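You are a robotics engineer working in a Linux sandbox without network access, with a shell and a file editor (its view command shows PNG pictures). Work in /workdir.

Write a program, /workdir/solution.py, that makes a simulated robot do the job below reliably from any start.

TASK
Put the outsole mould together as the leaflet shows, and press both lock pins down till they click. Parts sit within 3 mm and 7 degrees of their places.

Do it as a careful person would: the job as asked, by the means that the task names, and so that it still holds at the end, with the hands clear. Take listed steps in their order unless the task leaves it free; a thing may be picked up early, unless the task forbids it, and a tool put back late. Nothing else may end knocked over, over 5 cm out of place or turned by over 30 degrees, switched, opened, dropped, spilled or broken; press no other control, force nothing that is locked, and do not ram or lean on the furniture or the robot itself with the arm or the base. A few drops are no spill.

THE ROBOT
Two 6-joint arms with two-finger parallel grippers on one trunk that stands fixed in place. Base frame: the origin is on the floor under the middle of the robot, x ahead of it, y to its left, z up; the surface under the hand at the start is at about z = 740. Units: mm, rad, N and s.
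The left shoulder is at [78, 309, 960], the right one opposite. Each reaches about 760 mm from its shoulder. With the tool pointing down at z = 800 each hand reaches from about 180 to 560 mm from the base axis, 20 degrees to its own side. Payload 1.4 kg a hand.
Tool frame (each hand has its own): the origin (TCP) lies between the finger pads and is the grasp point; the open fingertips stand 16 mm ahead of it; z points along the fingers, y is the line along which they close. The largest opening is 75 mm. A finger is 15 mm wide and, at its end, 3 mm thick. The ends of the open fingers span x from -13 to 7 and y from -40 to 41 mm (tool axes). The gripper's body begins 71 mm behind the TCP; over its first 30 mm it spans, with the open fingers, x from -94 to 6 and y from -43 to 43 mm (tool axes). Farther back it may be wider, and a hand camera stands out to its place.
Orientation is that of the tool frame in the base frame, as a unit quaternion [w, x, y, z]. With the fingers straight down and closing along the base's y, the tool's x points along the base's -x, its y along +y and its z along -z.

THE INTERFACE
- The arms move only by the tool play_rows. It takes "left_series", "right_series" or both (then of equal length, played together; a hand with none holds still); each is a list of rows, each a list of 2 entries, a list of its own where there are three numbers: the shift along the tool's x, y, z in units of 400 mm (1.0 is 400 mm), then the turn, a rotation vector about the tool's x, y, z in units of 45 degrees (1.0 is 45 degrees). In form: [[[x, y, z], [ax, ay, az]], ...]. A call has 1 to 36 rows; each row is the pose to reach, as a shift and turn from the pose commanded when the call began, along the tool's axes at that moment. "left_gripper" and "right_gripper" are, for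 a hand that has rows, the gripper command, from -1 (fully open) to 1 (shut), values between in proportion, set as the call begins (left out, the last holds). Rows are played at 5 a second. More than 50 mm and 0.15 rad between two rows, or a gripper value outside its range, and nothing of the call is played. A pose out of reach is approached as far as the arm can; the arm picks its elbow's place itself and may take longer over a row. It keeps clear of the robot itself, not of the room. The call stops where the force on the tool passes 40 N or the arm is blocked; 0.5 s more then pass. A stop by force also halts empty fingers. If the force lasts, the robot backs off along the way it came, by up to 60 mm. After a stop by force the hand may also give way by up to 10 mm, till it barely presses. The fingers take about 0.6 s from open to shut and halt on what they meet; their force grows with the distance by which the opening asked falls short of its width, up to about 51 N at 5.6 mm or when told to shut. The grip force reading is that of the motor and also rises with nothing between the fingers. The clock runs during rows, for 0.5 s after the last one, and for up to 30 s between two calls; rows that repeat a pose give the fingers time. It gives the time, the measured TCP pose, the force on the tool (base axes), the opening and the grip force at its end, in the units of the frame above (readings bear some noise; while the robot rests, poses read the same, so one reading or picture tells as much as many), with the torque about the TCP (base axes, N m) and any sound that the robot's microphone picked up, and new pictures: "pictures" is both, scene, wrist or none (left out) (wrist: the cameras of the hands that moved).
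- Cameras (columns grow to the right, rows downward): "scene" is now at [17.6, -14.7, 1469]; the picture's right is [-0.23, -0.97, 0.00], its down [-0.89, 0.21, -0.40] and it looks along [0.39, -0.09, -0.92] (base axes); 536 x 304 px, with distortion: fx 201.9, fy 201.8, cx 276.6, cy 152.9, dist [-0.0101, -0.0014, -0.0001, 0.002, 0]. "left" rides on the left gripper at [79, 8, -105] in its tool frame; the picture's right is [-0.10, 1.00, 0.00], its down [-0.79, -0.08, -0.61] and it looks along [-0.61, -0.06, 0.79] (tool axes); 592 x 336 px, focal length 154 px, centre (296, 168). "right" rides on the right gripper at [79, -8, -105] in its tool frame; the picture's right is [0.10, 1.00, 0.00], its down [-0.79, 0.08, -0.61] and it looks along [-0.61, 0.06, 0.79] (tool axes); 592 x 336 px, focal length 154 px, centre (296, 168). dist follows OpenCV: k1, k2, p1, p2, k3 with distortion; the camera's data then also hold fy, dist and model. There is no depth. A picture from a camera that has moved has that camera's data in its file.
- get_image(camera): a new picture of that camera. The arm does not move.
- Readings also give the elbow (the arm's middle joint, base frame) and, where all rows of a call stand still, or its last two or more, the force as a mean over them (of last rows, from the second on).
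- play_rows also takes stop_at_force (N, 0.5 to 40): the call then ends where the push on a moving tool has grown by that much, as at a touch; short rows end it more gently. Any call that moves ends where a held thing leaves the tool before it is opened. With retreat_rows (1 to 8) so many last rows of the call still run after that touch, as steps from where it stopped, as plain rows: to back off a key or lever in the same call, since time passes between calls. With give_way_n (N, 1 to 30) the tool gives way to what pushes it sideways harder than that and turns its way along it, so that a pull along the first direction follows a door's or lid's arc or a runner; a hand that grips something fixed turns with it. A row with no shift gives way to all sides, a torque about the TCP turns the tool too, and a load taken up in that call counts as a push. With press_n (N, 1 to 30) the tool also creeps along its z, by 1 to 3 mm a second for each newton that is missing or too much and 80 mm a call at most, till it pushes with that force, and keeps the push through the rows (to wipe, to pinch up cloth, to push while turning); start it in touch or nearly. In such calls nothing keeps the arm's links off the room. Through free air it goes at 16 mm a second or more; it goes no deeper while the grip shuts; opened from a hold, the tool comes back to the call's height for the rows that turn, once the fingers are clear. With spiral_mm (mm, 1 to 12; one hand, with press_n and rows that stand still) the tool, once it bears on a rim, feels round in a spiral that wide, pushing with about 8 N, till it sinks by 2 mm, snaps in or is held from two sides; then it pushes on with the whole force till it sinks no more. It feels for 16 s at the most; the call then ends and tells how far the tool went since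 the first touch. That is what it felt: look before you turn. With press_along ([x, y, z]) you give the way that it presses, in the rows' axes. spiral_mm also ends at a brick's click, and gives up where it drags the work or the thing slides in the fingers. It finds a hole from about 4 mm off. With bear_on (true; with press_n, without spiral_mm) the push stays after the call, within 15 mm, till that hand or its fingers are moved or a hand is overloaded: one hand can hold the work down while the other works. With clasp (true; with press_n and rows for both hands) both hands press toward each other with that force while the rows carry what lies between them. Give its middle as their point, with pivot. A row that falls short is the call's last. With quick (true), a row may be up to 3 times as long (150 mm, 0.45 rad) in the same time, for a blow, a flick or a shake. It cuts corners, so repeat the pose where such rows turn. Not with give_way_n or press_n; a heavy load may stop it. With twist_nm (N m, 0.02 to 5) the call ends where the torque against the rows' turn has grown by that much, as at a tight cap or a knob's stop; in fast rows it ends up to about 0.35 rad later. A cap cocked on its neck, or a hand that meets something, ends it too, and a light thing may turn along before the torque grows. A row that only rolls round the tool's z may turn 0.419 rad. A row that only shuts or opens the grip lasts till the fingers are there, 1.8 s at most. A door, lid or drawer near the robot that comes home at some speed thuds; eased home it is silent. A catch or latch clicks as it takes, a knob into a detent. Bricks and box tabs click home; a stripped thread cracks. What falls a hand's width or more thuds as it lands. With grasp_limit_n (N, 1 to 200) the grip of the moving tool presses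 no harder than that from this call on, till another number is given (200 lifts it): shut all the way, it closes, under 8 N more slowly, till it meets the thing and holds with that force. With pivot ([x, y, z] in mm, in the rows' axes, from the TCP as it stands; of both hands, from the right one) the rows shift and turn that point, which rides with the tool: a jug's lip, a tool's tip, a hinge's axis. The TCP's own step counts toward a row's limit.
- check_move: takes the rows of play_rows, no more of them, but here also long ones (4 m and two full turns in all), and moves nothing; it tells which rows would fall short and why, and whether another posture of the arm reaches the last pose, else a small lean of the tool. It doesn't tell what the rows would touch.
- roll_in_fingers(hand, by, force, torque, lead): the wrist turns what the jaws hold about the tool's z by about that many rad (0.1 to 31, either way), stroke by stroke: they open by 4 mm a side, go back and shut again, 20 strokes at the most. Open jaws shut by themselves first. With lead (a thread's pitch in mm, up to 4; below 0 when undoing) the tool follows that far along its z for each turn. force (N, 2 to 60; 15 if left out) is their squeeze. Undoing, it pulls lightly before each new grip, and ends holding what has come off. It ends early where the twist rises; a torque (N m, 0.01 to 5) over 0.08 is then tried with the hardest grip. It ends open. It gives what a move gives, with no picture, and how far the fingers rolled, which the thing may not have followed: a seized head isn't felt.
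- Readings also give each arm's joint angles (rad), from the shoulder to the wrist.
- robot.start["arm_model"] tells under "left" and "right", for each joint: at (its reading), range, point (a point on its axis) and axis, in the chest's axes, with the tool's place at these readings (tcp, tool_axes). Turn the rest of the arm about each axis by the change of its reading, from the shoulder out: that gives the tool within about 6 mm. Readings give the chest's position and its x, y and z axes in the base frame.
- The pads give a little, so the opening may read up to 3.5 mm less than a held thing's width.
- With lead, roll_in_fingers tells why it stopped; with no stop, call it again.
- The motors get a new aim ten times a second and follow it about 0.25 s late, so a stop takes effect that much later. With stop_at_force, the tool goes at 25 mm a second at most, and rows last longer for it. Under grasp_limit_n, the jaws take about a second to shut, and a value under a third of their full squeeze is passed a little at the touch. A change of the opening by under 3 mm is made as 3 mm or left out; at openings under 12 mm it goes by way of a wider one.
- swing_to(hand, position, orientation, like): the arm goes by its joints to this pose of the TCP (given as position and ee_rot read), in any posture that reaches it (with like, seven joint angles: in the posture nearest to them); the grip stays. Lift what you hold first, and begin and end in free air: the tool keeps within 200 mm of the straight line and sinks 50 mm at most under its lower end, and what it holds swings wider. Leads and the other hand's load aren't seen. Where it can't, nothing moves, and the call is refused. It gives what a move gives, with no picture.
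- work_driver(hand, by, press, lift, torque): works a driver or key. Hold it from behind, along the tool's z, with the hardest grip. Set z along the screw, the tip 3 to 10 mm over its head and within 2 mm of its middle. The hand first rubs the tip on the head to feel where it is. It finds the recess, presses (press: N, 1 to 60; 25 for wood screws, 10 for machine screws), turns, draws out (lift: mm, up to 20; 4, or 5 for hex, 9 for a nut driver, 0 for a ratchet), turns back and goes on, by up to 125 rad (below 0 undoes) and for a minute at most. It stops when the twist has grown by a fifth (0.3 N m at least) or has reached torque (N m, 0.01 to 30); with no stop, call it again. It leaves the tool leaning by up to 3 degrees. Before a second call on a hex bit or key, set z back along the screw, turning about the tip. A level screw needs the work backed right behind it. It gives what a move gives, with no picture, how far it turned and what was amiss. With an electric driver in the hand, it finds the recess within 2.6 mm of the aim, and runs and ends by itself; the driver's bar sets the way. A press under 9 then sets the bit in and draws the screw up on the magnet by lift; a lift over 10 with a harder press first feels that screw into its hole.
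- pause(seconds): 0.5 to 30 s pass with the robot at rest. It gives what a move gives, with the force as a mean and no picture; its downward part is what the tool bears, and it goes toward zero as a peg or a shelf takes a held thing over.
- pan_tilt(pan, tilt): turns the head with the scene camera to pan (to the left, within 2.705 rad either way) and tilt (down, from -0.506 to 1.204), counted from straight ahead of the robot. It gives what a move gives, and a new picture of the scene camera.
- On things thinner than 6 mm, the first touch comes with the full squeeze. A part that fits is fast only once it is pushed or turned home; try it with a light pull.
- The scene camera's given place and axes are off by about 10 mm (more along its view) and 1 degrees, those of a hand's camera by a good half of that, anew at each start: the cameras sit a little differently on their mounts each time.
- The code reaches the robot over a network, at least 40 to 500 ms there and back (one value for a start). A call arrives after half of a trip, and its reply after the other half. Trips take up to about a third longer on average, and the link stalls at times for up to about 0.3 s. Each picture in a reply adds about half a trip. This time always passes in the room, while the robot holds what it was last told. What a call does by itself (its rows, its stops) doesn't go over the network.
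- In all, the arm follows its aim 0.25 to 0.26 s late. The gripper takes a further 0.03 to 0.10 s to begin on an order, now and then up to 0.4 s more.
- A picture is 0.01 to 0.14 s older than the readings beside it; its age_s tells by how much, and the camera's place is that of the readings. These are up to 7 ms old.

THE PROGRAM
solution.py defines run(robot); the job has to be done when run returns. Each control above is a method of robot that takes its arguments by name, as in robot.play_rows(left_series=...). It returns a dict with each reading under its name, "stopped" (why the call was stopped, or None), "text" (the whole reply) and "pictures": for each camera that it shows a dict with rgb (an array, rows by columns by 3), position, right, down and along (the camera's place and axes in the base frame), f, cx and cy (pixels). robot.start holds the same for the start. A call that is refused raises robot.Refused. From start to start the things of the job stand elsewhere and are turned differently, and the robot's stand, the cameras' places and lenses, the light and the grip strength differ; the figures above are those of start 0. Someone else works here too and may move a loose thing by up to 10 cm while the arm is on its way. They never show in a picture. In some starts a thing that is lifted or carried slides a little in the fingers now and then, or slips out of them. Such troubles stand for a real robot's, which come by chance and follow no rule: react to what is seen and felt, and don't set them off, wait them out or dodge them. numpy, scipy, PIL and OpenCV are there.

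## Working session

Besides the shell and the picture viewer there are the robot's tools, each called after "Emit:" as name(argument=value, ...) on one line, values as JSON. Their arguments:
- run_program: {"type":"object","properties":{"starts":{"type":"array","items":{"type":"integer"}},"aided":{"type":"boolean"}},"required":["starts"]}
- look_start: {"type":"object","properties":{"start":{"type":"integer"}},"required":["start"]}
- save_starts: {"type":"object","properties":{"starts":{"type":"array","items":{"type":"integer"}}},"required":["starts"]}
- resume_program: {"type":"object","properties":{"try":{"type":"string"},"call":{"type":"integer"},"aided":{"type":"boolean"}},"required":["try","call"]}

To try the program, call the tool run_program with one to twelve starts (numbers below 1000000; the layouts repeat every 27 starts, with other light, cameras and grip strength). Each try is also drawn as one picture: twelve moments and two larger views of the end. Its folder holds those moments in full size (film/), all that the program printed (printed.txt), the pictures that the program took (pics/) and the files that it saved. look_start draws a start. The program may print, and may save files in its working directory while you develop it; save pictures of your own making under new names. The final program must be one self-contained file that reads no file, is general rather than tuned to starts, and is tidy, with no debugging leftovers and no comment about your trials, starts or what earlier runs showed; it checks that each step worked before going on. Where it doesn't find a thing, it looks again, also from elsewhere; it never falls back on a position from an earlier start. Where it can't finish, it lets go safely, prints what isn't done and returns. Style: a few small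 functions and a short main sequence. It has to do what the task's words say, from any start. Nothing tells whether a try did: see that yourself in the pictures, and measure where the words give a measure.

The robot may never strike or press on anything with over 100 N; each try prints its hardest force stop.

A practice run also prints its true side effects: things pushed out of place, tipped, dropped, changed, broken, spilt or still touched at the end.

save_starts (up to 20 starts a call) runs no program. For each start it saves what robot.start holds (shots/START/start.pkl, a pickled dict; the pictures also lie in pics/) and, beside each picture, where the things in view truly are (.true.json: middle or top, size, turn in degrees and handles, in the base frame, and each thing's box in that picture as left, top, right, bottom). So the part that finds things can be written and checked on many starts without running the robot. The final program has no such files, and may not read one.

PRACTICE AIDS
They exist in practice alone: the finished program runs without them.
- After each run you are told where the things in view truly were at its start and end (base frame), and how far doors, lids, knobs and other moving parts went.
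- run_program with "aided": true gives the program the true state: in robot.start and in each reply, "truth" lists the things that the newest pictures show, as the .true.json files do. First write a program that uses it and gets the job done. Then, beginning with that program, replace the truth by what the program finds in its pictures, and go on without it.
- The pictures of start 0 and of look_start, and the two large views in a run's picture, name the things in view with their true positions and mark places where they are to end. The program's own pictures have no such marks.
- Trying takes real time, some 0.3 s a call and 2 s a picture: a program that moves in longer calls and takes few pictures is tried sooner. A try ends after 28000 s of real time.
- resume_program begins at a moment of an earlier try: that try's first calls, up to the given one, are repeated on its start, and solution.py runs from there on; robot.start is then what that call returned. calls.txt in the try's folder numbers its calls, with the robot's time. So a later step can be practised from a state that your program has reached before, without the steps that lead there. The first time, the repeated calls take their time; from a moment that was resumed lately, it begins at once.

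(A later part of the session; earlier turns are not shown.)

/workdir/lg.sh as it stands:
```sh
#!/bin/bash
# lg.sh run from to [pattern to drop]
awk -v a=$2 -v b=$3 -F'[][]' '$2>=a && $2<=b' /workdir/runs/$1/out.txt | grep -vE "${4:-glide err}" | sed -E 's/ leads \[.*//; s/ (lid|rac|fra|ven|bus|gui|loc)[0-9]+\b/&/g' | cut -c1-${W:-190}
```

Emit:
run_program(starts=[10,14,19,13], aided=true)

```text
start 10: the program ran to its end; ended at 2543 s after 1203 calls; force stops 0; side effects: none; picture: runs/075_start10/film.png
truly, at the start (base frame, mm): heel tread plate middle [353.0, -285.0, 752.0], turned 29.0 degrees; arch tread plate middle [406.0, -369.0, 747.0], turned 10.0 degrees; ball tread plate middle [480.0, -274.0, 747.0], turned -133.0 degrees; toe tread plate middle [655.0, -260.0, 747.0], turned -22.0 degrees; heel filler middle [427.0, -182.0, 745.0], turned 112.0 degrees; mould frame middle [412.0, -15.0, 751.0], turned 120.0 degrees; mould lid middle [461.0, 223.0, 755.0], turned -21.0 degrees; guide pin middle [617.0, 335.0, 782.0], turned -90.0 degrees; air vent middle [403.0, 335.0, 776.0], turned -90.0 degrees; guide pin middle [577.0, 335.0, 782.0], turned -90.0 degrees; air vent middle [369.0, 335.0, 776.0], turned -90.0 degrees; pouring bush middle [443.0, 335.0, 779.0], turned -90.0 degrees; lock pin middle [583.0, 403.0, 750.0], turned -93.0 degrees; lock pin middle [442.0, 410.0, 750.0], turned -100.0 degrees; yellow sandal middle [427.0, 595.0, 760.0], turned -5.0 degrees; shoe box lid flap middle [502.0, 680.0, 741.0], turned to 0.0 degrees (shut 90.0, open 0.0)
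truly, at the end (base frame, mm): mould frame middle [546.0, 10.0, 779.0], turned -90.0 degrees; mould lid middle [546.0, 10.0, 805.0], turned -90.0 degrees; guide pin middle [547.0, 104.0, 780.0], turned -124.0 degrees; air vent middle [547.0, -48.0, 800.0], turned -135.0 degrees; guide pin middle [547.0, -84.0, 780.0], turned -124.0 degrees; air vent middle [547.0, 76.0, 800.0], turned -165.0 degrees; pouring bush middle [546.0, 46.0, 803.0], turned -146.0 degrees; lock pin middle [547.0, -109.0, 786.0], turned -162.0 degrees; lock pin middle [547.0, 129.0, 786.0], turned -145.0 degrees; yellow sandal middle [427.0, 595.0, 760.0], turned -5.0 degrees; shoe box lid flap middle [502.0, 680.0, 741.0], turned to 0.0 degrees (shut 90.0, open 0.0); buckle pack middle [577.0, 595.0, 751.0], turned -82.0 degrees; shoe box right lid wing middle [381.0, 773.0, 741.0], turned to 0.0 degrees (shut 90.0, open 0.0)
truly, parts that move: shoe box lid flap turns from 90 (shut) to 0 (open) degrees: 0 at the start, 0 to 0 on the way, 0 at the end; shoe box right lid wing turns from 90 (shut) to 0 (open) degrees: 0 at the start, 0 to 0 on the way, 0 at the end; shoe box lid turns from 90 (shut) to 0 (open) degrees: 0 at the start, 0 to 0 on the way, 0 at the end; shoe box left lid wing turns from 90 (shut) to 0 (open) degrees: 0 at the start, 0 to 0 on the way, 0 at the end

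start 14: the program ran to its end; ended at 2360 s after 1100 calls; force stops 0; side effects: md vent0 on the floor; picture: runs/075_start14/film.png
truly, at the start (base frame, mm): heel tread plate middle [378.0, -275.0, 752.0], turned 41.0 degrees; arch tread plate middle [460.0, -121.0, 747.0], turned -156.0 degrees; ball tread plate middle [527.0, -187.0, 747.0], turned -165.0 degrees; toe tread plate middle [617.0, -355.0, 747.0], turned -85.0 degrees; size stamp middle [470.0, -232.0, 750.0], turned -168.0 degrees; heel filler middle [662.0, 129.0, 745.0], turned 74.0 degrees; mould frame middle [424.0, 82.0, 751.0], turned -100.0 degrees; mould lid middle [526.0, 306.0, 755.0], turned 3.0 degrees; guide pin middle [617.0, 385.0, 782.0], turned -90.0 degrees; air vent middle [403.0, 385.0, 776.0], turned -90.0 degrees; guide pin middle [577.0, 385.0, 782.0], turned -90.0 degrees; air vent middle [369.0, 385.0, 776.0], turned -90.0 degrees; pouring bush middle [443.0, 385.0, 779.0], turned -90.0 degrees; lock pin middle [733.0, 386.0, 750.0], turned -66.0 degrees; lock pin middle [446.0, 439.0, 750.0], turned -51.0 degrees; yellow sandal middle [427.0, 645.0, 760.0], turned -5.0 degrees
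truly, at the end (base frame, mm): mould frame middle [546.0, 60.0, 779.0], turned -90.0 degrees; mould lid middle [546.0, 59.0, 805.0], turned -90.0 degrees; guide pin middle [547.0, -34.0, 780.0], turned -128.0 degrees; pouring bush middle [546.0, 95.0, 803.0], turned -164.0 degrees; lock pin middle [546.0, -59.0, 812.0], turned -158.0 degrees; lock pin middle [547.0, 179.0, 813.0], turned 150.0 degrees; yellow sandal middle [427.0, 645.0, 760.0], turned -5.0 degrees; buckle pack middle [577.0, 645.0, 751.0], turned -82.0 degrees
truly, parts that move: shoe box lid flap turns from 90 (shut) to 0 (open) degrees: 0 at the start, 0 to 0 on the way, 0 at the end; shoe box right lid wing turns from 90 (shut) to 0 (open) degrees: 0 at the start, 0 to 0 on the way, 0 at the end; shoe box left lid wing turns from 90 (shut) to 0 (open) degrees: 0 at the start, 0 to 0 on the way, 0 at the end; shoe box lid turns from 90 (shut) to 0 (open) degrees: 0 at the start, 0 to 0 on the way, 0 at the end
Not finished, as the vent is not to be found. Not in place: vent. Lock pins not pressed home: 2.

start 19: the program ran to its end; ended at 2051 s after 888 calls; force stops 0; side effects: none; picture: runs/075_start19/film.png
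truly, at the start (base frame, mm): arch tread plate middle [625.0, -173.0, 747.0], turned -176.0 degrees; ball tread plate middle [450.0, 28.0, 747.0], turned 38.0 degrees; toe tread plate middle [588.0, -253.0, 747.0], turned 30.0 degrees; size stamp middle [462.0, -267.0, 750.0], turned -52.0 degrees; heel filler middle [356.0, -119.0, 745.0], turned -154.0 degrees; mould frame middle [351.0, 73.0, 751.0], turned -86.0 degrees; mould lid middle [479.0, 280.0, 755.0], turned 0.0 degrees; air vent middle [403.0, 385.0, 776.0], turned -90.0 degrees; guide pin middle [577.0, 385.0, 782.0], turned -90.0 degrees; air vent middle [369.0, 385.0, 776.0], turned -90.0 degrees; pouring bush middle [443.0, 385.0, 779.0], turned -90.0 degrees; lock pin middle [443.0, 161.0, 750.0], turned 89.0 degrees; lock pin middle [387.0, 353.0, 750.0], turned -107.0 degrees
truly, at the end (base frame, mm): mould frame middle [546.0, 60.0, 779.0], turned -90.0 degrees; mould lid middle [546.0, 60.0, 805.0], turned -90.0 degrees; guide pin middle [547.0, 154.0, 780.0], turned -124.0 degrees; air vent middle [546.0, 2.0, 800.0], turned -134.0 degrees; guide pin middle [547.0, -34.0, 780.0], turned -128.0 degrees; air vent middle [546.0, 126.0, 800.0], turned -165.0 degrees; pouring bush middle [547.0, 96.0, 803.0], turned -164.0 degrees; lock pin middle [547.0, -59.0, 786.0], turned -128.0 degrees; lock pin middle [547.0, 179.0, 786.0], turned -36.0 degrees; yellow sandal middle [427.0, 645.0, 760.0], turned -5.0 degrees; buckle pack middle [577.0, 645.0, 751.0], turned -82.0 degrees
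truly, parts that move: shoe box lid flap turns from 90 (shut) to 0 (open) degrees: 0 at the start, 0 to 0 on the way, 0 at the end; shoe box right lid wing turns from 90 (shut) to 0 (open) degrees: 0 at the start, 0 to 0 on the way, 0 at the end

start 13: the program ran to its end; ended at 1388 s after 648 calls; force stops 0; side effects: none; picture: runs/075_start13/film.png
truly, at the start (base frame, mm): heel tread plate middle [601.0, -267.0, 752.0], turned -9.0 degrees; arch tread plate middle [470.0, -153.0, 747.0], turned 35.0 degrees; ball tread plate middle [393.0, -174.0, 747.0], turned 27.0 degrees; toe tread plate middle [587.0, -328.0, 747.0], turned -85.0 degrees; size stamp middle [420.0, -373.0, 750.0], turned -57.0 degrees; heel filler middle [533.0, -230.0, 745.0], turned -147.0 degrees; mould frame middle [304.0, 60.0, 751.0], turned -108.0 degrees; mould lid middle [436.0, 504.0, 755.0], turned 169.0 degrees; guide pin middle [517.0, 385.0, 782.0], turned -90.0 degrees; air vent middle [303.0, 385.0, 776.0], turned -90.0 degrees; guide pin middle [477.0, 385.0, 782.0], turned -90.0 degrees; air vent middle [269.0, 385.0, 776.0], turned -90.0 degrees; pouring bush middle [343.0, 385.0, 779.0], turned -90.0 degrees; lock pin middle [246.0, 510.0, 750.0], turned -167.0 degrees; lock pin middle [607.0, 340.0, 750.0], turned 18.0 degrees
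truly, at the end (base frame, mm): mould frame middle [446.0, 61.0, 779.0], turned -90.0 degrees; mould lid middle [446.0, 61.0, 805.0], turned -90.0 degrees; air vent middle [446.0, 4.0, 800.0], turned 180.0 degrees; guide pin middle [447.0, -33.0, 780.0], turned -146.0 degrees; air vent middle [285.0, 339.0, 750.0], turned -45.0 degrees; pouring bush middle [447.0, 98.0, 803.0], turned 180.0 degrees; lock pin middle [246.0, 510.0, 750.0], turned -167.0 degrees; lock pin middle [607.0, 340.0, 750.0], turned 18.0 degrees; yellow sandal middle [327.0, 645.0, 760.0], turned -5.0 degrees; buckle pack middle [477.0, 645.0, 751.0], turned -82.0 degrees; shoe box lid flap middle [402.0, 730.0, 741.0], turned to 0.0 degrees (shut 90.0, open 0.0); shoe box right lid wing middle [281.0, 823.0, 741.0], turned to 0.0 degrees (shut 90.0, open 0.0)
truly, parts that move: shoe box lid flap turns from 90 (shut) to 0 (open) degrees: 0 at the start, 0 to 0 on the way, 0 at the end; shoe box left lid wing turns from 90 (shut) to 0 (open) degrees: 0 at the start, 0 to 0 on the way, 0 at the end; shoe box lid turns from 90 (shut) to 0 (open) degrees: 0 at the start, 0 to 0 on the way, 0 at the end; shoe box right lid wing turns from 90 (shut) to 0 (open) degrees: 0 at the start, 0 to 0 on the way, 0 at the end
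Not finished, as the right arm fell short: out of reach. Not in place: vent, lock pin, lock pin. Lock pins not pressed home: 2.
```

```bash
cd /workdir; python3 an.py 075_start10 075_start14 075_start19 075_start13 | fold -w 250
```

```text
## 075_start10

58:0 stamp rc51w11p32/33 ok | 139:1 arch rc10w37p0/0>T lc6w37p30/30 ok | 200:2 heel rc13w43p0/0>T lc8w43p30/30 <230 the heel is not where it was> lc9w43p35/35 ok | 274:3 toe rc14w32p50/50 STOP@285 <286 the right arm fell short: stopped in row 4 (righ
t ha> rc19w57p40/40>T rc7w32p30/30 ok | 356:4 ball rc10w58p40/40 slid@398 ok | 404:5 filler lc6w24p35/35 ok | 465:6 guide pin lc6w10p40/40 ok | 508:7 guide pin lc4w10p30/30 x@542 x@556 slid@561 x@571 slid@575 slid@580 x@593 x@606 slid@615 x@625 x@649
 <650 the guide pin does not go in> lc15w10p10/10>T lc12w10p-31/60 ok | 728:8 frame rc15w59p0/0>T rc8w7p35/35 ok | 791:9 lid lc7w36p35/35 slid@808 ok | 837:10 bush lc5w24p30/30 G(-94,0,40)t180  | 881:11 vent lc6w13p35/35 V(58,-1,60)t1y-135 G(94,-1,40
)t1  | 922:12 vent lc5w13p25/25 G(-94,0,40)t179 V(-66,-1,60)t0y-165  | 961:13 lock pin lc15w20p15/15>T rc8w20p-35/56 slid@1013 V(58,-1,60)t0y-135 G(94,-0,40)t0 L(119,-0,42)t1  | 1063:14 lock pin lc15w20p5/5>T rc9w20p-35/56 G(-94,0,40)t180 V(-66,0,60)
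t0y-165 L(-119,0,43)t1  | 1150:mend (snap) pressed@1173 True  V(58,-0,60)t0y-135 G(94,-0,40)t0 L(119,-0,16)t0  (snap) pressed@1195 True  G(-94,0,40)t180 V(-66,0,60)t0y-165 L(-119,0,16)t0  | 1195:mend
## 075_start14

51:0 stamp rc7w11p40/40 ok | 90:1 arch lc6w37p35/35 ok | 125:2 heel rc13w43p0/0>T lc8w43p30/30 ok | 191:3 toe rc7w32p35/35 ok | 231:4 ball rc11w58p45/45 slid@266 ok | 274:5 filler lc12w24p35/35 ok | 309:6 guide pin lc5w10p40/40 ok | 343:7 guide pin l
c4w10p35/35 ok | 390:8 frame rc10w7p40/40 ok | 430:9 lid lc8w36p30/30 ok | 473:10 bush lc5w24p30/30 G(-94,0,40)t2  | 519:11 vent lc5w13p35/35 V(58,-2,61)t2y-134 G(94,-0,40)t1  | 564:12 vent lc5w13p25/25 G(-94,0,40)t1 V(-67,-1,61)t0y-164  | 607:13 loc
k pin lc26w20p50/50>T rc8w20p-35/56 slid@650 slid@660 (thud) (thud) G(94,-0,40)t0 L(119,-0,42)t1  | 705:14 lock pin lc16w7p0/0>T lc12w20p-25/66 slid@755 G(-94,0,40)t0 L(-119,0,43)t1  | 813:mend UNSEATED@822 | 822:11 vent lc19w13p0/0>T lc24w13p-24/66 
slid@872 slid@887 slid@913 G(94,-0,40)t1 V(59,-0,61)t7y163 L(119,-1,42)t2  UNSEATED@942 | 942:12 vent UNSEATED@955 lc6w13p30/30 <968 the vent is not between the fingers> UNSEATED@978 lc6w13p30/31 <981 the vent is not where it was> <1096 the vent is n
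ot to be found>
## 075_start19

37:0 stamp rc6w11p35/35 ok | 74:1 arch rc11w43p30/30>T lc4w37p25/25 ok | 135:2 heel rc30w45p50/50>T rc12w43p0/0>T lc7w43p25/25 ok | 230:3 toe rc14w32p-10/-10>T rc6w32p30/30 ok | 295:4 ball lc12w59p35/35 ok | 334:5 filler lc4w24p20/20 x@364 ok | 392:6
 guide pin lc5w10p35/35 ok | 428:7 guide pin lc4w10p30/30 slid@441 slid@446 ok | 460:8 frame rc8w7p35/35 ok | 499:9 lid lc7w36p30/30 ok | 547:10 bush lc4w24p25/25 G(-94,0,40)t0  | 584:11 vent lc5w13p30/30 V(57,-0,61)t1y-134 G(94,-0,40)t0  | 624:12 ve
nt lc4w13p25/25 G(-94,0,40)t0 V(-67,0,61)t1y-165  | 669:13 lock pin lc14w20p0/0>T slid@686 rc8w20p-35/56 slid@719 V(57,-0,60)t0y-134 G(94,-0,40)t0 L(119,-0,42)t1  | 765:14 lock pin DRAG@768 lc11w20p-25/66 slid@799 G(-94,0,40)t0 V(-67,0,60)t0y-165 L(-
119,0,42)t0  | 831:mend (snap) pressed@859 True  V(58,-0,60)t0y-134 G(94,-0,40)t0 L(119,-0,16)t1  (snap) pressed@881 True  G(-94,0,40)t0 V(-66,-1,60)t0y-165 L(-119,0,16)t1  | 881:mend
## 075_start13

45:0 stamp rc4w11p25/25 ok | 79:1 arch rc10w37p25/25 ok | 114:2 heel rc12w43p30/30>T lc6w43p-5/-5 ok | 190:3 toe rc6w32p25/25 ok | 231:4 ball rc10w59p0/0>T lc6w59p10/10 ok | 303:5 filler rc6w24p30/30 ok | 346:6 guide pin lc3w10p20/20 ok | 378:7 guide
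 pin lc2w10p10/10 ok | 416:8 frame lc6w59p10/10 ok | 450:9 lid lc8w12p-5/-5 ok | 505:10 bush lc3w24p5/5 G(-95,0,40)t1  | 561:11 vent lc4w13p15/15 V(56,-1,61)t2y180 G(93,-0,40)t2  | 598:12 vent lc4w13p-5/-5 <613 the right arm fell short: out of reach>
 <615 the right arm fell short: out of reach> <617 the right arm fell short: out of reach> <619 the right arm fell short: out of reach> <624 the right arm fell short: out of reach> <629 the right arm fell short: out of reach> <634 the right arm fell 
short: out of reach> slid@641
```

```bash
cd /workdir && cat lq.sh; V=330 ./lq.sh 075_start14 640 706; python3 tl.py 075_start14 655 706 'vent|lock|lid' | cut -c1-250
```

```text
#!/bin/bash
W=${W:-230} /workdir/lg.sh "$@" | sed -E 's/ (bas|lid|rac|fra|ven|bus|gui|loc|sta|arc|toe|bal|fil|hee)[0-9]+\b//g; s/ inn \[[^]]*\]//' | cut -c1-${V:-170}
[641] look r [267. -209. 37.] q3 0.2 | 
[644] look r [267. -208. 19.] q3 0.2 | 
[647]  grip 0 moved [0.5 -0.6 -0.4] w 18.5 T [267.3 -208.2 18.4]
[648] look r [267. -207. 19.] q3 0.2 | lock pin [330.9 -205. 10.5] up [-57.3 -1.8] yaw 147.7 err [1.6 0. 0.6]
[650] look r [269. -211. 48.] q3 0.2 | lock pin [333.2 -208.1 40.5] up [-57.3 -1.8] yaw -99.2 err [0.9 -0.1 1.5]
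[650] == slid [-1.9 0.1 2.9] [-0.1 -4.6 0. ] lock pin [333.3 -208.3 37.3] up [-57.1 -1.7] yaw -171.0 err [1.1 -0.2 0.6]
[650] == thread
[652] == watch [(array([14., -68., 155.]), 45, 266, 85, 60)]
[653] look l [14. -69. 155.] q3 0.5 | lock pin [116. -0.5 80.7] up [0.2 -1.2] yaw 119.5 err [-4.2 -0.1 -2.3]
[654] look r [122. -7. 146.] q3 0.1 | lock pin [119. 0.2 81.2] up [-0.4 -0.4] yaw 119.5 err [-1.5 1. -0.8]
[658]  creep 3 [0.6 -0.1 -0.3] lock pin [119.1 -0.7 63.6] up [0.1 -0.9] yaw 119.9 err [-1.2 2.8 0.6] V(58,-2,60)t0y-134 G(94,-0,40)t1 L(120,-4,64)t3 2.2,0.2,63 0.6,-0.1,63
[659] look l [14. -69. 154.] q3 0.5 | lock pin [120.9 -3.9 63.4] up [-1.6 1.8] yaw 119.8 err [-0.2 1.1 0.3]
[660] look r [123. -9. 127.] q3 0.2 | lock pin [120.6 -5.1 61.8] up [-1.7 2.2] yaw 119.8 err [-0.6 0.1 -1.2]
[660] == slid [2.5 0.1 -2.7] [0.1 3.4 0.1] lock pin [120.6 -5.1 61.8] up [-1.7 2.2] yaw 119.8 err [-0.6 0.1 -1.2]
[664]  creep 3 [0.7 -0.1 -1.4] lock pin [118.9 -1.4 61.3] up [-0.2 -0.8] yaw 119.9 err [-0.5 0.2 -2.7] V(58,-2,60)t0y-134 G(94,-0,40)t1 L(119,-2,65)t1 0.7,-0.6,60 0.7,-0.1,62
[665] look l [14. -69. 153.] q3 0.5 | lock pin [118.5 -0.7 61.7] up [-0. -1.1] yaw 119.9 err [-0.8 0.7 -2.3]
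[666] look r [122. -9. 127.] q3 0.2 | lock pin [118. -0.4 62.6] up [0.1 -1.2] yaw 119.9 err [-1.3 1. -1.4]
[666] == steered lock pin [118. -0.4 62.6] up [0.1 -1.2] yaw 119.9 err [-1.3 1. -1.4] V(58,-2,60)t0y-134 G(94,-0,40)t1 L(119,-2,65)t1 
[677]  creep 11 [-0.7 0.8 0.2] lock pin [117.5 -0.4 50.9] up [0.1 -1. ] yaw 120.0 err [-1.7 0.1 -0.1] V(58,-2,60)t0y-134 G(94,-1,40)t2 L(119,-1,52)t0 0.0,-0.7,59 -1.2,1.8,59 0.5,-1.1,55 -0.3,0.2,53 -0.1,0.2,50 -0.3,0.1,52F0.5 -0.0
[681]  creep 3 [-0.2 0.8 -0.4] lock pin [118.6 0.3 48.3] up [0. -0.9] yaw 120.0 err [-0.7 0.8 -0.7] V(58,-2,60)t0y-134 G(94,-1,40)t2 L(119,-1,50)t0 0.3,-1.2,47 -0.2,0.8,49
[682] look l [14. -70. 152.] q3 0.5 | lock pin [118.8 -0. 48.3] up [-0.1 -0.7] yaw 119.9 err [-0.5 0.6 -0.7]
[683] look r [123. -8. 112.] q3 0.3 | lock pin [118.6 -0.5 48.1] up [-0.1 -0.6] yaw 119.9 err [-0.8 0.2 -0.9]
[683] == steered lock pin [118.6 -0.5 48.1] up [-0.1 -0.6] yaw 119.9 err [-0.8 0.2 -0.9] V(58,-2,60)t0y-134 G(94,-1,40)t2 L(119,-1,50)t0 
[686] SOUND heard: thud
[688] SOUND heard: thud
[697]  creep 14 [0. 0.2 0.2] lock pin [117.6 0.4 40.3] up [0.2 -1. ] yaw 120.2 err [-1.6 -0.1 -0.7] G(94,-0,40)t0 L(119,-0,42)t1 -0.3,-0.7,45 -0.4,-0.3,44 -1.6,-0.4,42 -1.0,-0.0,41 -1.2,-0.1,41 -0.8,0.2,41 -0.3,0.5,41F0.9 -0.4,0.5
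[697] == caught lock pin [117.6 0.4 40.3] up [0.2 -1. ] yaw 120.2 err [-1.6 -0.1 -0.7] G(94,-0,40)t0 L(119,-0,42)t1 
[698]  grip 26.5 moved [0. 0. 0.] w 26.3 T [122. -7.9 104.4]
[701] look l [14. -71. 151.] q3 0.5 | 
[702] look r [123. -8. 132.] q3 0.2 | 
[705] look r [121. 15. 146.] q3 -0.4 | 
[705] == seated True lock pin [117.6 0.2 41.5] yaw 119.3 up [0.9 -2.8] true err [-1.3 -1.2 0.5] yaw -68 tilt 1
[705] ===== done lock pin [117.6 0.2 41.5] yaw 119.3 up [0.9 -2.8] true err [-1.3 -1.2 0.5] yaw -68 tilt 1
[705] ===== 14 lock pin t 1400.0
655 play_ r 6 F(-1,1,2)   lid(0,-1,65)y0t0 ven(58,-2,60)y-44t0 ven(-67,-1,60)y-74t0 loc(120,-4,95)y-67t3 loc(-379,-101,10)y39t90
656 play_ r 2 F(1,1,2)   lid(0,-1,65)y0t0 ven(58,-2,60)y-44t0 ven(-67,-1,60)y-74t0 loc(121,-3,95)y-67t3 loc(-379,-101,10)y39t90
657 play_ r 2 F(1,-2,1)   lid(0,-1,65)y0t0 ven(58,-2,60)y-44t0 ven(-67,-1,60)y-74t0 loc(120,-4,94)y-67t3 loc(-379,-101,10)y39t90
658 swing r 0 F(-1,-0,1)   lid(0,-1,65)y0t0 ven(58,-2,60)y-44t0 ven(-67,-1,60)y-74t0 loc(120,-4,94)y-67t3 loc(-379,-101,10)y39t90
659 play_ l 1 F(-0,0,2)   lid(0,-1,65)y0t0 ven(58,-2,60)y-44t0 ven(-67,-1,60)y-74t0 loc(120,-4,94)y-67t3 loc(-379,-101,10)y39t90
660 play_ r 1 F(0,0,0)   lid(0,-1,65)y0t0 ven(58,-2,60)y-44t0 ven(-67,-1,60)y-74t0 loc(120,-4,94)y-67t3 loc(-379,-101,10)y39t90
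661 play_ r 2 F(-2,4,-1)   lid(0,-1,65)y0t0 ven(58,-2,60)y-44t0 ven(-67,-1,60)y-74t0 loc(119,-4,91)y-67t1 loc(-379,-101,10)y39t90
662 play_ r 2 F(-1,2,-2)   lid(0,-1,65)y0t0 ven(58,-2,60)y-44t0 ven(-67,-1,60)y-74t0 loc(119,-2,92)y-67t0 loc(-379,-101,10)y39t90
663 play_ r 2 F(-1,-0,-1)   lid(0,-1,65)y0t0 ven(58,-2,60)y-44t0 ven(-67,-1,60)y-74t0 loc(119,-1,95)y-67t1 loc(-379,-101,10)y39t90
664 swing r 0 F(-1,-0,-0)   lid(0,-1,65)y0t0 ven(58,-2,60)y-44t0 ven(-67,-1,60)y-74t0 loc(119,-2,95)y-67t1 loc(-379,-101,10)y39t90
665 play_ l 1 F(-0,-0,2)   lid(0,-1,65)y0t0 ven(58,-2,60)y-44t0 ven(-67,-1,60)y-74t0 loc(119,-2,95)y-67t1 loc(-379,-101,10)y39t90
666 play_ r 1 F(0,0,0)   lid(0,-1,65)y0t0 ven(58,-2,60)y-44t0 ven(-67,-1,60)y-74t0 loc(119,-2,95)y-67t1 loc(-379,-101,10)y39t90
667 play_ r 2 F(1,-3,0)   lid(0,-1,65)y0t0 ven(58,-2,60)y-44t0 ven(-67,-1,60)y-74t0 loc(119,-2,91)y-67t0 loc(-379,-101,10)y39t90
668 play_ r 2 F(-0,-1,1)   lid(0,-1,65)y0t0 ven(58,-2,60)y-44t0 ven(-67,-1,60)y-74t0 loc(118,0,90)y-67t1 loc(-379,-101,10)y39t90
669 play_ r 2 F(-0,-1,2)   lid(0,-2,65)y0t0 ven(58,-2,60)y-44t0 ven(-67,-1,60)y-74t0 loc(119,-3,87)y-67t0 loc(-379,-101,10)y39t90
670 play_ r 2 F(1,-4,0)   lid(0,-2,65)y0t0 ven(58,-2,60)y-44t0 ven(-67,-1,60)y-74t0 loc(119,-2,84)y-67t0 loc(-379,-101,10)y39t90
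671 play_ r 2 F(-2,0,2)   lid(0,-1,65)y0t0 ven(58,-2,60)y-44t0 ven(-67,-1,60)y-74t0 loc(119,-1,82)y-67t1 loc(-379,-101,10)y39t90
672 play_ r 2 F(-0,-0,-3)   lid(0,-2,65)y0t0 ven(58,-2,60)y-44t0 ven(-67,-1,60)y-74t0 loc(119,-2,84)y-67t0 loc(-379,-101,10)y39t90
673 play_ r 2 F(1,-3,1)   lid(0,-2,65)y0t0 ven(58,-2,60)y-44t0 ven(-67,-1,60)y-74t0 loc(119,-2,84)y-67t0 loc(-379,-101,10)y39t90
674 play_ r 2 F(-0,-0,2)   lid(0,-2,65)y0t0 ven(58,-2,60)y-44t0 ven(-67,-1,60)y-74t0 loc(119,-1,84)y-67t1 loc(-379,-101,10)y39t90
675 play_ r 2 F(0,-3,1)   lid(0,-2,65)y0t0 ven(58,-2,60)y-44t0 ven(-67,-1,60)y-74t0 loc(119,-2,81)y-67t0 loc(-379,-101,10)y39t90
676 play_ r 2 F(-1,2,-0)   lid(0,-2,65)y0t0 ven(58,-2,60)y-44t0 ven(-67,-1,60)y-74t0 loc(119,-1,82)y-67t0 loc(-379,-101,10)y39t90
677 swing r 0 F(0,1,-0)   lid(0,-2,65)y0t0 ven(58,-2,60)y-44t0 ven(-67,-1,60)y-74t0 loc(119,-1,82)y-67t0 loc(-379,-101,10)y39t90
678 play_ r 2 F(-0,0,2)   lid(0,-1,65)y0t0 ven(58,-2,60)y-44t0 ven(-67,-1,60)y-74t0 loc(119,-1,82)y-67t1 loc(-379,-101,10)y39t90
679 play_ r 2 F(0,1,1)   lid(0,-1,65)y0t0 ven(58,-2,60)y-44t0 ven(-67,-1,60)y-74t0 loc(119,-2,79)y-67t0 loc(-379,-101,10)y39t90
680 play_ r 2 F(0,-0,-2)   lid(0,-1,65)y0t0 ven(58,-2,60)y-44t0 ven(-67,-1,60)y-74t0 loc(119,-1,80)y-67t0 loc(-379,-101,10)y39t90
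681 swing r 0 F(-1,1,1)   lid(0,-1,65)y0t0 ven(58,-2,60)y-44t0 ven(-67,-1,60)y-74t0 loc(119,-1,80)y-67t0 loc(-379,-101,10)y39t90
682 play_ l 1 F(-0,-1,2)   lid(0,-1,65)y0t0 ven(58,-2,60)y-44t0 ven(-67,-1,60)y-74t0 loc(119,-1,80)y-67t0 loc(-379,-101,10)y39t90
683 play_ r 1 F(0,0,-0)   lid(0,-1,65)y0t0 ven(58,-2,60)y-44t0 ven(-67,-1,60)y-74t0 loc(119,-1,80)y-67t0 loc(-379,-101,10)y39t90
684 play_ r 2 F(-0,1,2)   lid(0,-1,65)y0t0 ven(58,-2,60)y-44t0 ven(-67,-1,60)y-74t0 loc(119,-1,77)y-67t1 loc(-379,-101,10)y39t90
685 play_ r 2 F(3,-6,2)   lid(0,-1,65)y0t0 ven(58,-1,60)y-44t0 ven(-67,-1,60)y-74t0 loc(119,-1,76)y-67t1 loc(-379,-101,10)y39t90
686 play_ r 2 F(1,-3,1) thud  lid(-1,0,65)y0t0 ven(360,-81,16)y168t68 ven(-21,-161,7)y229t73 loc(118,0,74)y-67t3 loc(-379,-101,10)y39t90
687 play_ r 2 F(-1,-0,2)   lid(0,0,65)y0t0 ven(547,-45,-342)y266t111 ven(-18,-160,7)y-14t90 loc(119,0,73)y-68t1 loc(-379,-101,10)y39t90
688 play_ r 2 F(0,-1,3) thud  lid(0,0,65)y0t0 ven(654,328,-718)y182t73 ven(-18,-160,7)y-14t90 loc(119,-1,73)y-68t1 loc(-379,-101,10)y39t90
689 play_ r 2 F(1,-4,0)   lid(0,0,65)y0t0 ven(670,355,-733)y147t90 ven(-18,-160,7)y-14t90 loc(119,0,73)y-68t1 loc(-379,-101,10)y39t90
690 play_ r 2 F(-0,-1,3)   lid(0,0,65)y0t0 ven(670,355,-733)y147t90 ven(-18,-160,7)y-14t90 loc(119,0,73)y-68t1 loc(-379,-101,10)y39t90
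691 play_ r 2 F(-2,-2,2)   lid(0,0,65)y0t0 ven(670,355,-733)y147t90 ven(-18,-160,7)y-14t90 loc(119,0,72)y-68t1 loc(-379,-101,10)y39t90
692 play_ r 2 F(-1,0,3)   lid(0,0,65)y0t0 ven(670,355,-733)y147t90 ven(-18,-160,7)y-14t90 loc(119,0,72)y-68t1 loc(-379,-101,10)y39t90
693 play_ r 2 F(-2,1,2)   lid(0,0,65)y0t0 ven(670,355,-733)y147t90 ven(-18,-160,7)y-14t90 loc(119,0,72)y-68t1 loc(-379,-101,10)y39t90
694 play_ r 2 F(0,-1,3)   lid(0,0,65)y0t0 ven(670,355,-733)y147t90 ven(-18,-160,7)y-14t90 loc(119,0,72)y-68t1 loc(-379,-101,10)y39t90
695 play_ r 2 F(-0,-2,4)   lid(0,0,65)y0t0 ven(670,355,-733)y147t90 ven(-18,-160,7)y-14t90 loc(119,0,72)y-68t1 loc(-379,-101,10)y39t90
696 play_ r 2 F(-0,-2,3)   lid(0,0,65)y0t0 ven(670,355,-733)y147t90 ven(-18,-160,7)y-14t90 loc(119,0,72)y-68t1 loc(-379,-101,10)y39t90
697 swing r 0 F(-0,1,0)   lid(0,0,65)y0t0 ven(670,355,-733)y147t90 ven(-18,-160,7)y-14t90 loc(119,0,72)y-68t1 loc(-379,-101,10)y39t90
698 play_ r 5 F(0,-0,-0)   lid(0,0,65)y0t0 ven(670,355,-733)y147t90 ven(-18,-160,7)y-14t90 loc(119,0,72)y-68t1 loc(-379,-101,10)y39t90
699 play_ r 5 F(1,-0,-3)   lid(0,0,65)y0t0 ven(670,355,-733)y147t90 ven(-18,-160,7)y-14t90 loc(119,0,72)y-68t1 loc(-379,-101,10)y39t90
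700 swing r 0 F(-1,1,0)   lid(0,0,65)y0t0 ven(670,355,-733)y147t90 ven(-18,-160,7)y-14t90 loc(119,0,72)y-68t1 loc(-379,-101,10)y39t90
701 play_ l 1 F(-0,-1,1)   lid(0,0,65)y0t0 ven(670,355,-733)y147t90 ven(-18,-160,7)y-14t90 loc(119,0,72)y-68t1 loc(-379,-101,10)y39t90
702 play_ r 1 F(-1,-0,0)   lid(0,0,65)y0t0 loc(119,0,72)y-68t1 loc(-379,-101,10)y39t90Traceback (most recent call last):
  File "/workdir/tl.py", line 18, in <module>
    p=t['centre']-B; s+=f" {t['name'].split()[-1][:3] if 'pin' not in t['name'] and 'plate' not in t['name'] else t['name'][:3]}({-p[1]:.0f},{p[0]:.0f},{p[2]:.0f})y{t['yaw']+90:.0f}t{t['tilt']}"
                                                                                                                                                                     ~^^^^^^^
KeyError: 'yaw'
```

```bash
cd /workdir && V=250 ./lq.sh 075_start13 596 650; grep -n "out of reach" runs/075_start13/calls.txt | head -3 | cut -c1-600
```

```text
[598] look l [47. 24. 112.] q3 -0.3 | 
[598] == seated True vent [56.7 -1.3 51.2] yaw 44.7 up [0.2 -0.9] true err [0.5 -0.4 1.2] yaw 270 tilt 0
[598] ===== done vent [57.3 -0.6 50.7] yaw -0.2 up [0.1 -0.5] true err [1.1 0.3 0.7] yaw 270 tilt 0
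[598] ===== 12 vent t 1299.3
[598] == plan vent [-324.3 -178.7 27.2] yaw 90.4 up [0. -0.2] true err [0.4 -0.7 1.2] yaw 0 tilt 0 | l c4.0 w13 p-5/-5 y105/150 o25 tilt-0.00 -> vent [-67. -0. 51.] 0.3s
[600] look l [-324. -180. 87.] q3 0.6 | 
[602] look l [-324. -179. 70.] q3 0.7 | 
[604] look l [-324. -179. 53.] q3 0.7 | 
[607]  grip 0 moved [-0.1 0. 0.4] w 11.6 T [-324.1 -178.5 53.9]
[608] look l [-324. -179. 54.] q3 0.7 | vent [-323.7 -178.6 27.1] up [0.1 -0.2] yaw 105.5 err [1. -0.6 1.1]
[610] look l [-325. -177. 85.] q3 0.6 | vent [-324.5 -177. 57.9] up [0.1 -0.2] yaw 105.5 err [0.2 -1. 0.9]
[610] == thread
[612] SOUND right hand out of reach, approached as far as the arm can: row 21 (row 21: the arm would meet the other arm; short by 14.0 mm and 0.017 rad)
[613] TROUBLE the right arm fell short: out of reach
[614] SOUND right hand out of reach, approached as far as the arm can: row 1 (row 1: the arm would meet the other arm; short by 15.0 mm and 0.017 rad)
[615] TROUBLE the right arm fell short: out of reach
[616] SOUND right hand out of reach, approached as far as the arm can: row 1 (row 1: the arm would meet the other arm; short by 14.0 mm and 0.017 rad)
[617] TROUBLE the right arm fell short: out of reach
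[618] SOUND right hand out of reach, approached as far as the arm can: row 1 (row 1: the arm would meet the other arm; short by 14.0 mm and 0.017 rad)
[619] TROUBLE the right arm fell short: out of reach
[619] == recover 11.6
[623] SOUND right hand out of reach, approached as far as the arm can: row 2 (row 2: the arm would meet the other arm; short by 6.0 mm and 0.0 rad)
[624] TROUBLE the right arm fell short: out of reach
[624] == recover 11.6
[628] SOUND right hand out of reach, approached as far as the arm can: row 2 (row 2: the arm would meet the other arm; short by 9.0 mm and 0.0 rad)
[629] TROUBLE the right arm fell short: out of reach
[629] == recover 11.6
[631] REFUSED swing_to it found no way there; nothing moved
[633] SOUND right hand out of reach, approached as far as the arm can: row 2 (row 2: the arm would meet the other arm; short by 11.0 mm and 0.0 rad)
[634] TROUBLE the right arm fell short: out of reach
[634] == recover 11.6
[641] look l [-280. -159. 47.] q3 0.7 | vent [-280. -159.5 19.9] up [-0.1 0.1] yaw 149.4 err [-0.3 0.5 -0.1]
[641] == slid [1.1 0.2 -2.1] [-0.4 4.5 -0.1] vent [-279.3 -160.1 22. ] up [-3.7 2.7] yaw 149.4 err [-0.2 0.4 2. ]
[642]  urge lag [1.2 -1.1 3.7] [-0.4 -0.7 0. ] F [-1.3 -0.1 8.5] vent [-278.5 -161.3 1.7] up [-0.7 0.4] yaw 149.6 err [-0.9 0.8 1.7] 
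[644]  grip 19.6 moved [0.8 2.1 0.7] w 19.5 T [-276.5 -160.1 27.3]
[647] look l [-276. -158. 58.] q3 0.8 | 
```

```bash
cd /workdir && cat t_rel.py; ls runs | tr '\n' ' '
```

```text
import pickle,glob,re,numpy as np,os,sys
def th(o):
    t=o.get('truth') or []
    return t['things'] if isinstance(t,dict) else t
for d in sorted(glob.glob('runs/0[5-9]*')):
    if not os.path.exists(d+'/out.txt') or not os.path.exists(d+'/log.pkl'): continue
    txt=open(d+'/out.txt',errors='ignore').read().split('\n')
    idx=[i for i,l in enumerate(txt) if '== caught lock pin' in l]
    if not idx: continue
    try: st,L=pickle.load(open(d+'/log.pkl','rb'))
    except Exception as e: continue
    for i in idx:
        n=int(re.match(r'\[(\d+)\]',txt[i]).group(1))
        def S(k):
            T=th(L[min(k,len(L))-1][2])
            return ' '.join(f"L{t['centre'][2]-770:.0f}t{t['tilt']}" for t in T if t['name']=='lock pin' and t['centre'][2]>780)+' '+''.join('v' if abs(t['centre'][2]-800)<2.5 and t['tilt']<15 else 'X' for t in T if t['name']=='air vent')
        m=re.search(r'caught lock pin \[([^\]]*)\]',txt[i]).group(1)
        tr=txt[i-1].split(') ')[-1].split()[-6:]
        print(d[5:],n,m,'|',S(n),'->',S(n+1),'|',' '.join(x.split(',')[-1] for x in tr))
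002_start1 003_start7 004_start7 006_start7 007_start3 007_start7 008_start3 009_start7 010_start0 010_start10 010_start13 010_start2 010_start3 010_start8 011_start8 012_start8 013_start0 013_start12 013_start18 013_start3 014_start0 014_start9 015_start0 015_start13 015_start9 016_start13 017_start13 018_start12 019_start13 020_start13 021_start12 022_start12 023_start1 023_start12 024_start1 025_start1 026_start1 027_start1 028_start1 029_start1 030_start1 031_start2 031_start5 032_start2 033_start2 034_start2 035_start2 036_start2 037_start2 038_start2 039_start2 040_start2 041_start2 042_start2 043_start2 044_start1 044_start3 044_start5 044_start6 045_start5 046_start3 047_start3 048_start3 049_start4 050_start0 050_start2 050_start4 050_start7 051_start4 052_start4 053_start6 054_start0 055_start0 056_start0 057_start2 058_start2 059_start2 060_start2 061_start4 062_start10 062_start11 062_start12 062_start13 062_start8 062_start9 063_start9 064_start9 065_start9 066_start9 067_start9 068_start8 069_start10 070_start10 071_start10 072_start14 072_start15 072_start16 072_start8 073_start0 073_start10 073_start17 073_start18 074_start10 074_start14 074_start15 074_start17 075_start10 075_start13 075_start14 075_start19 
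```

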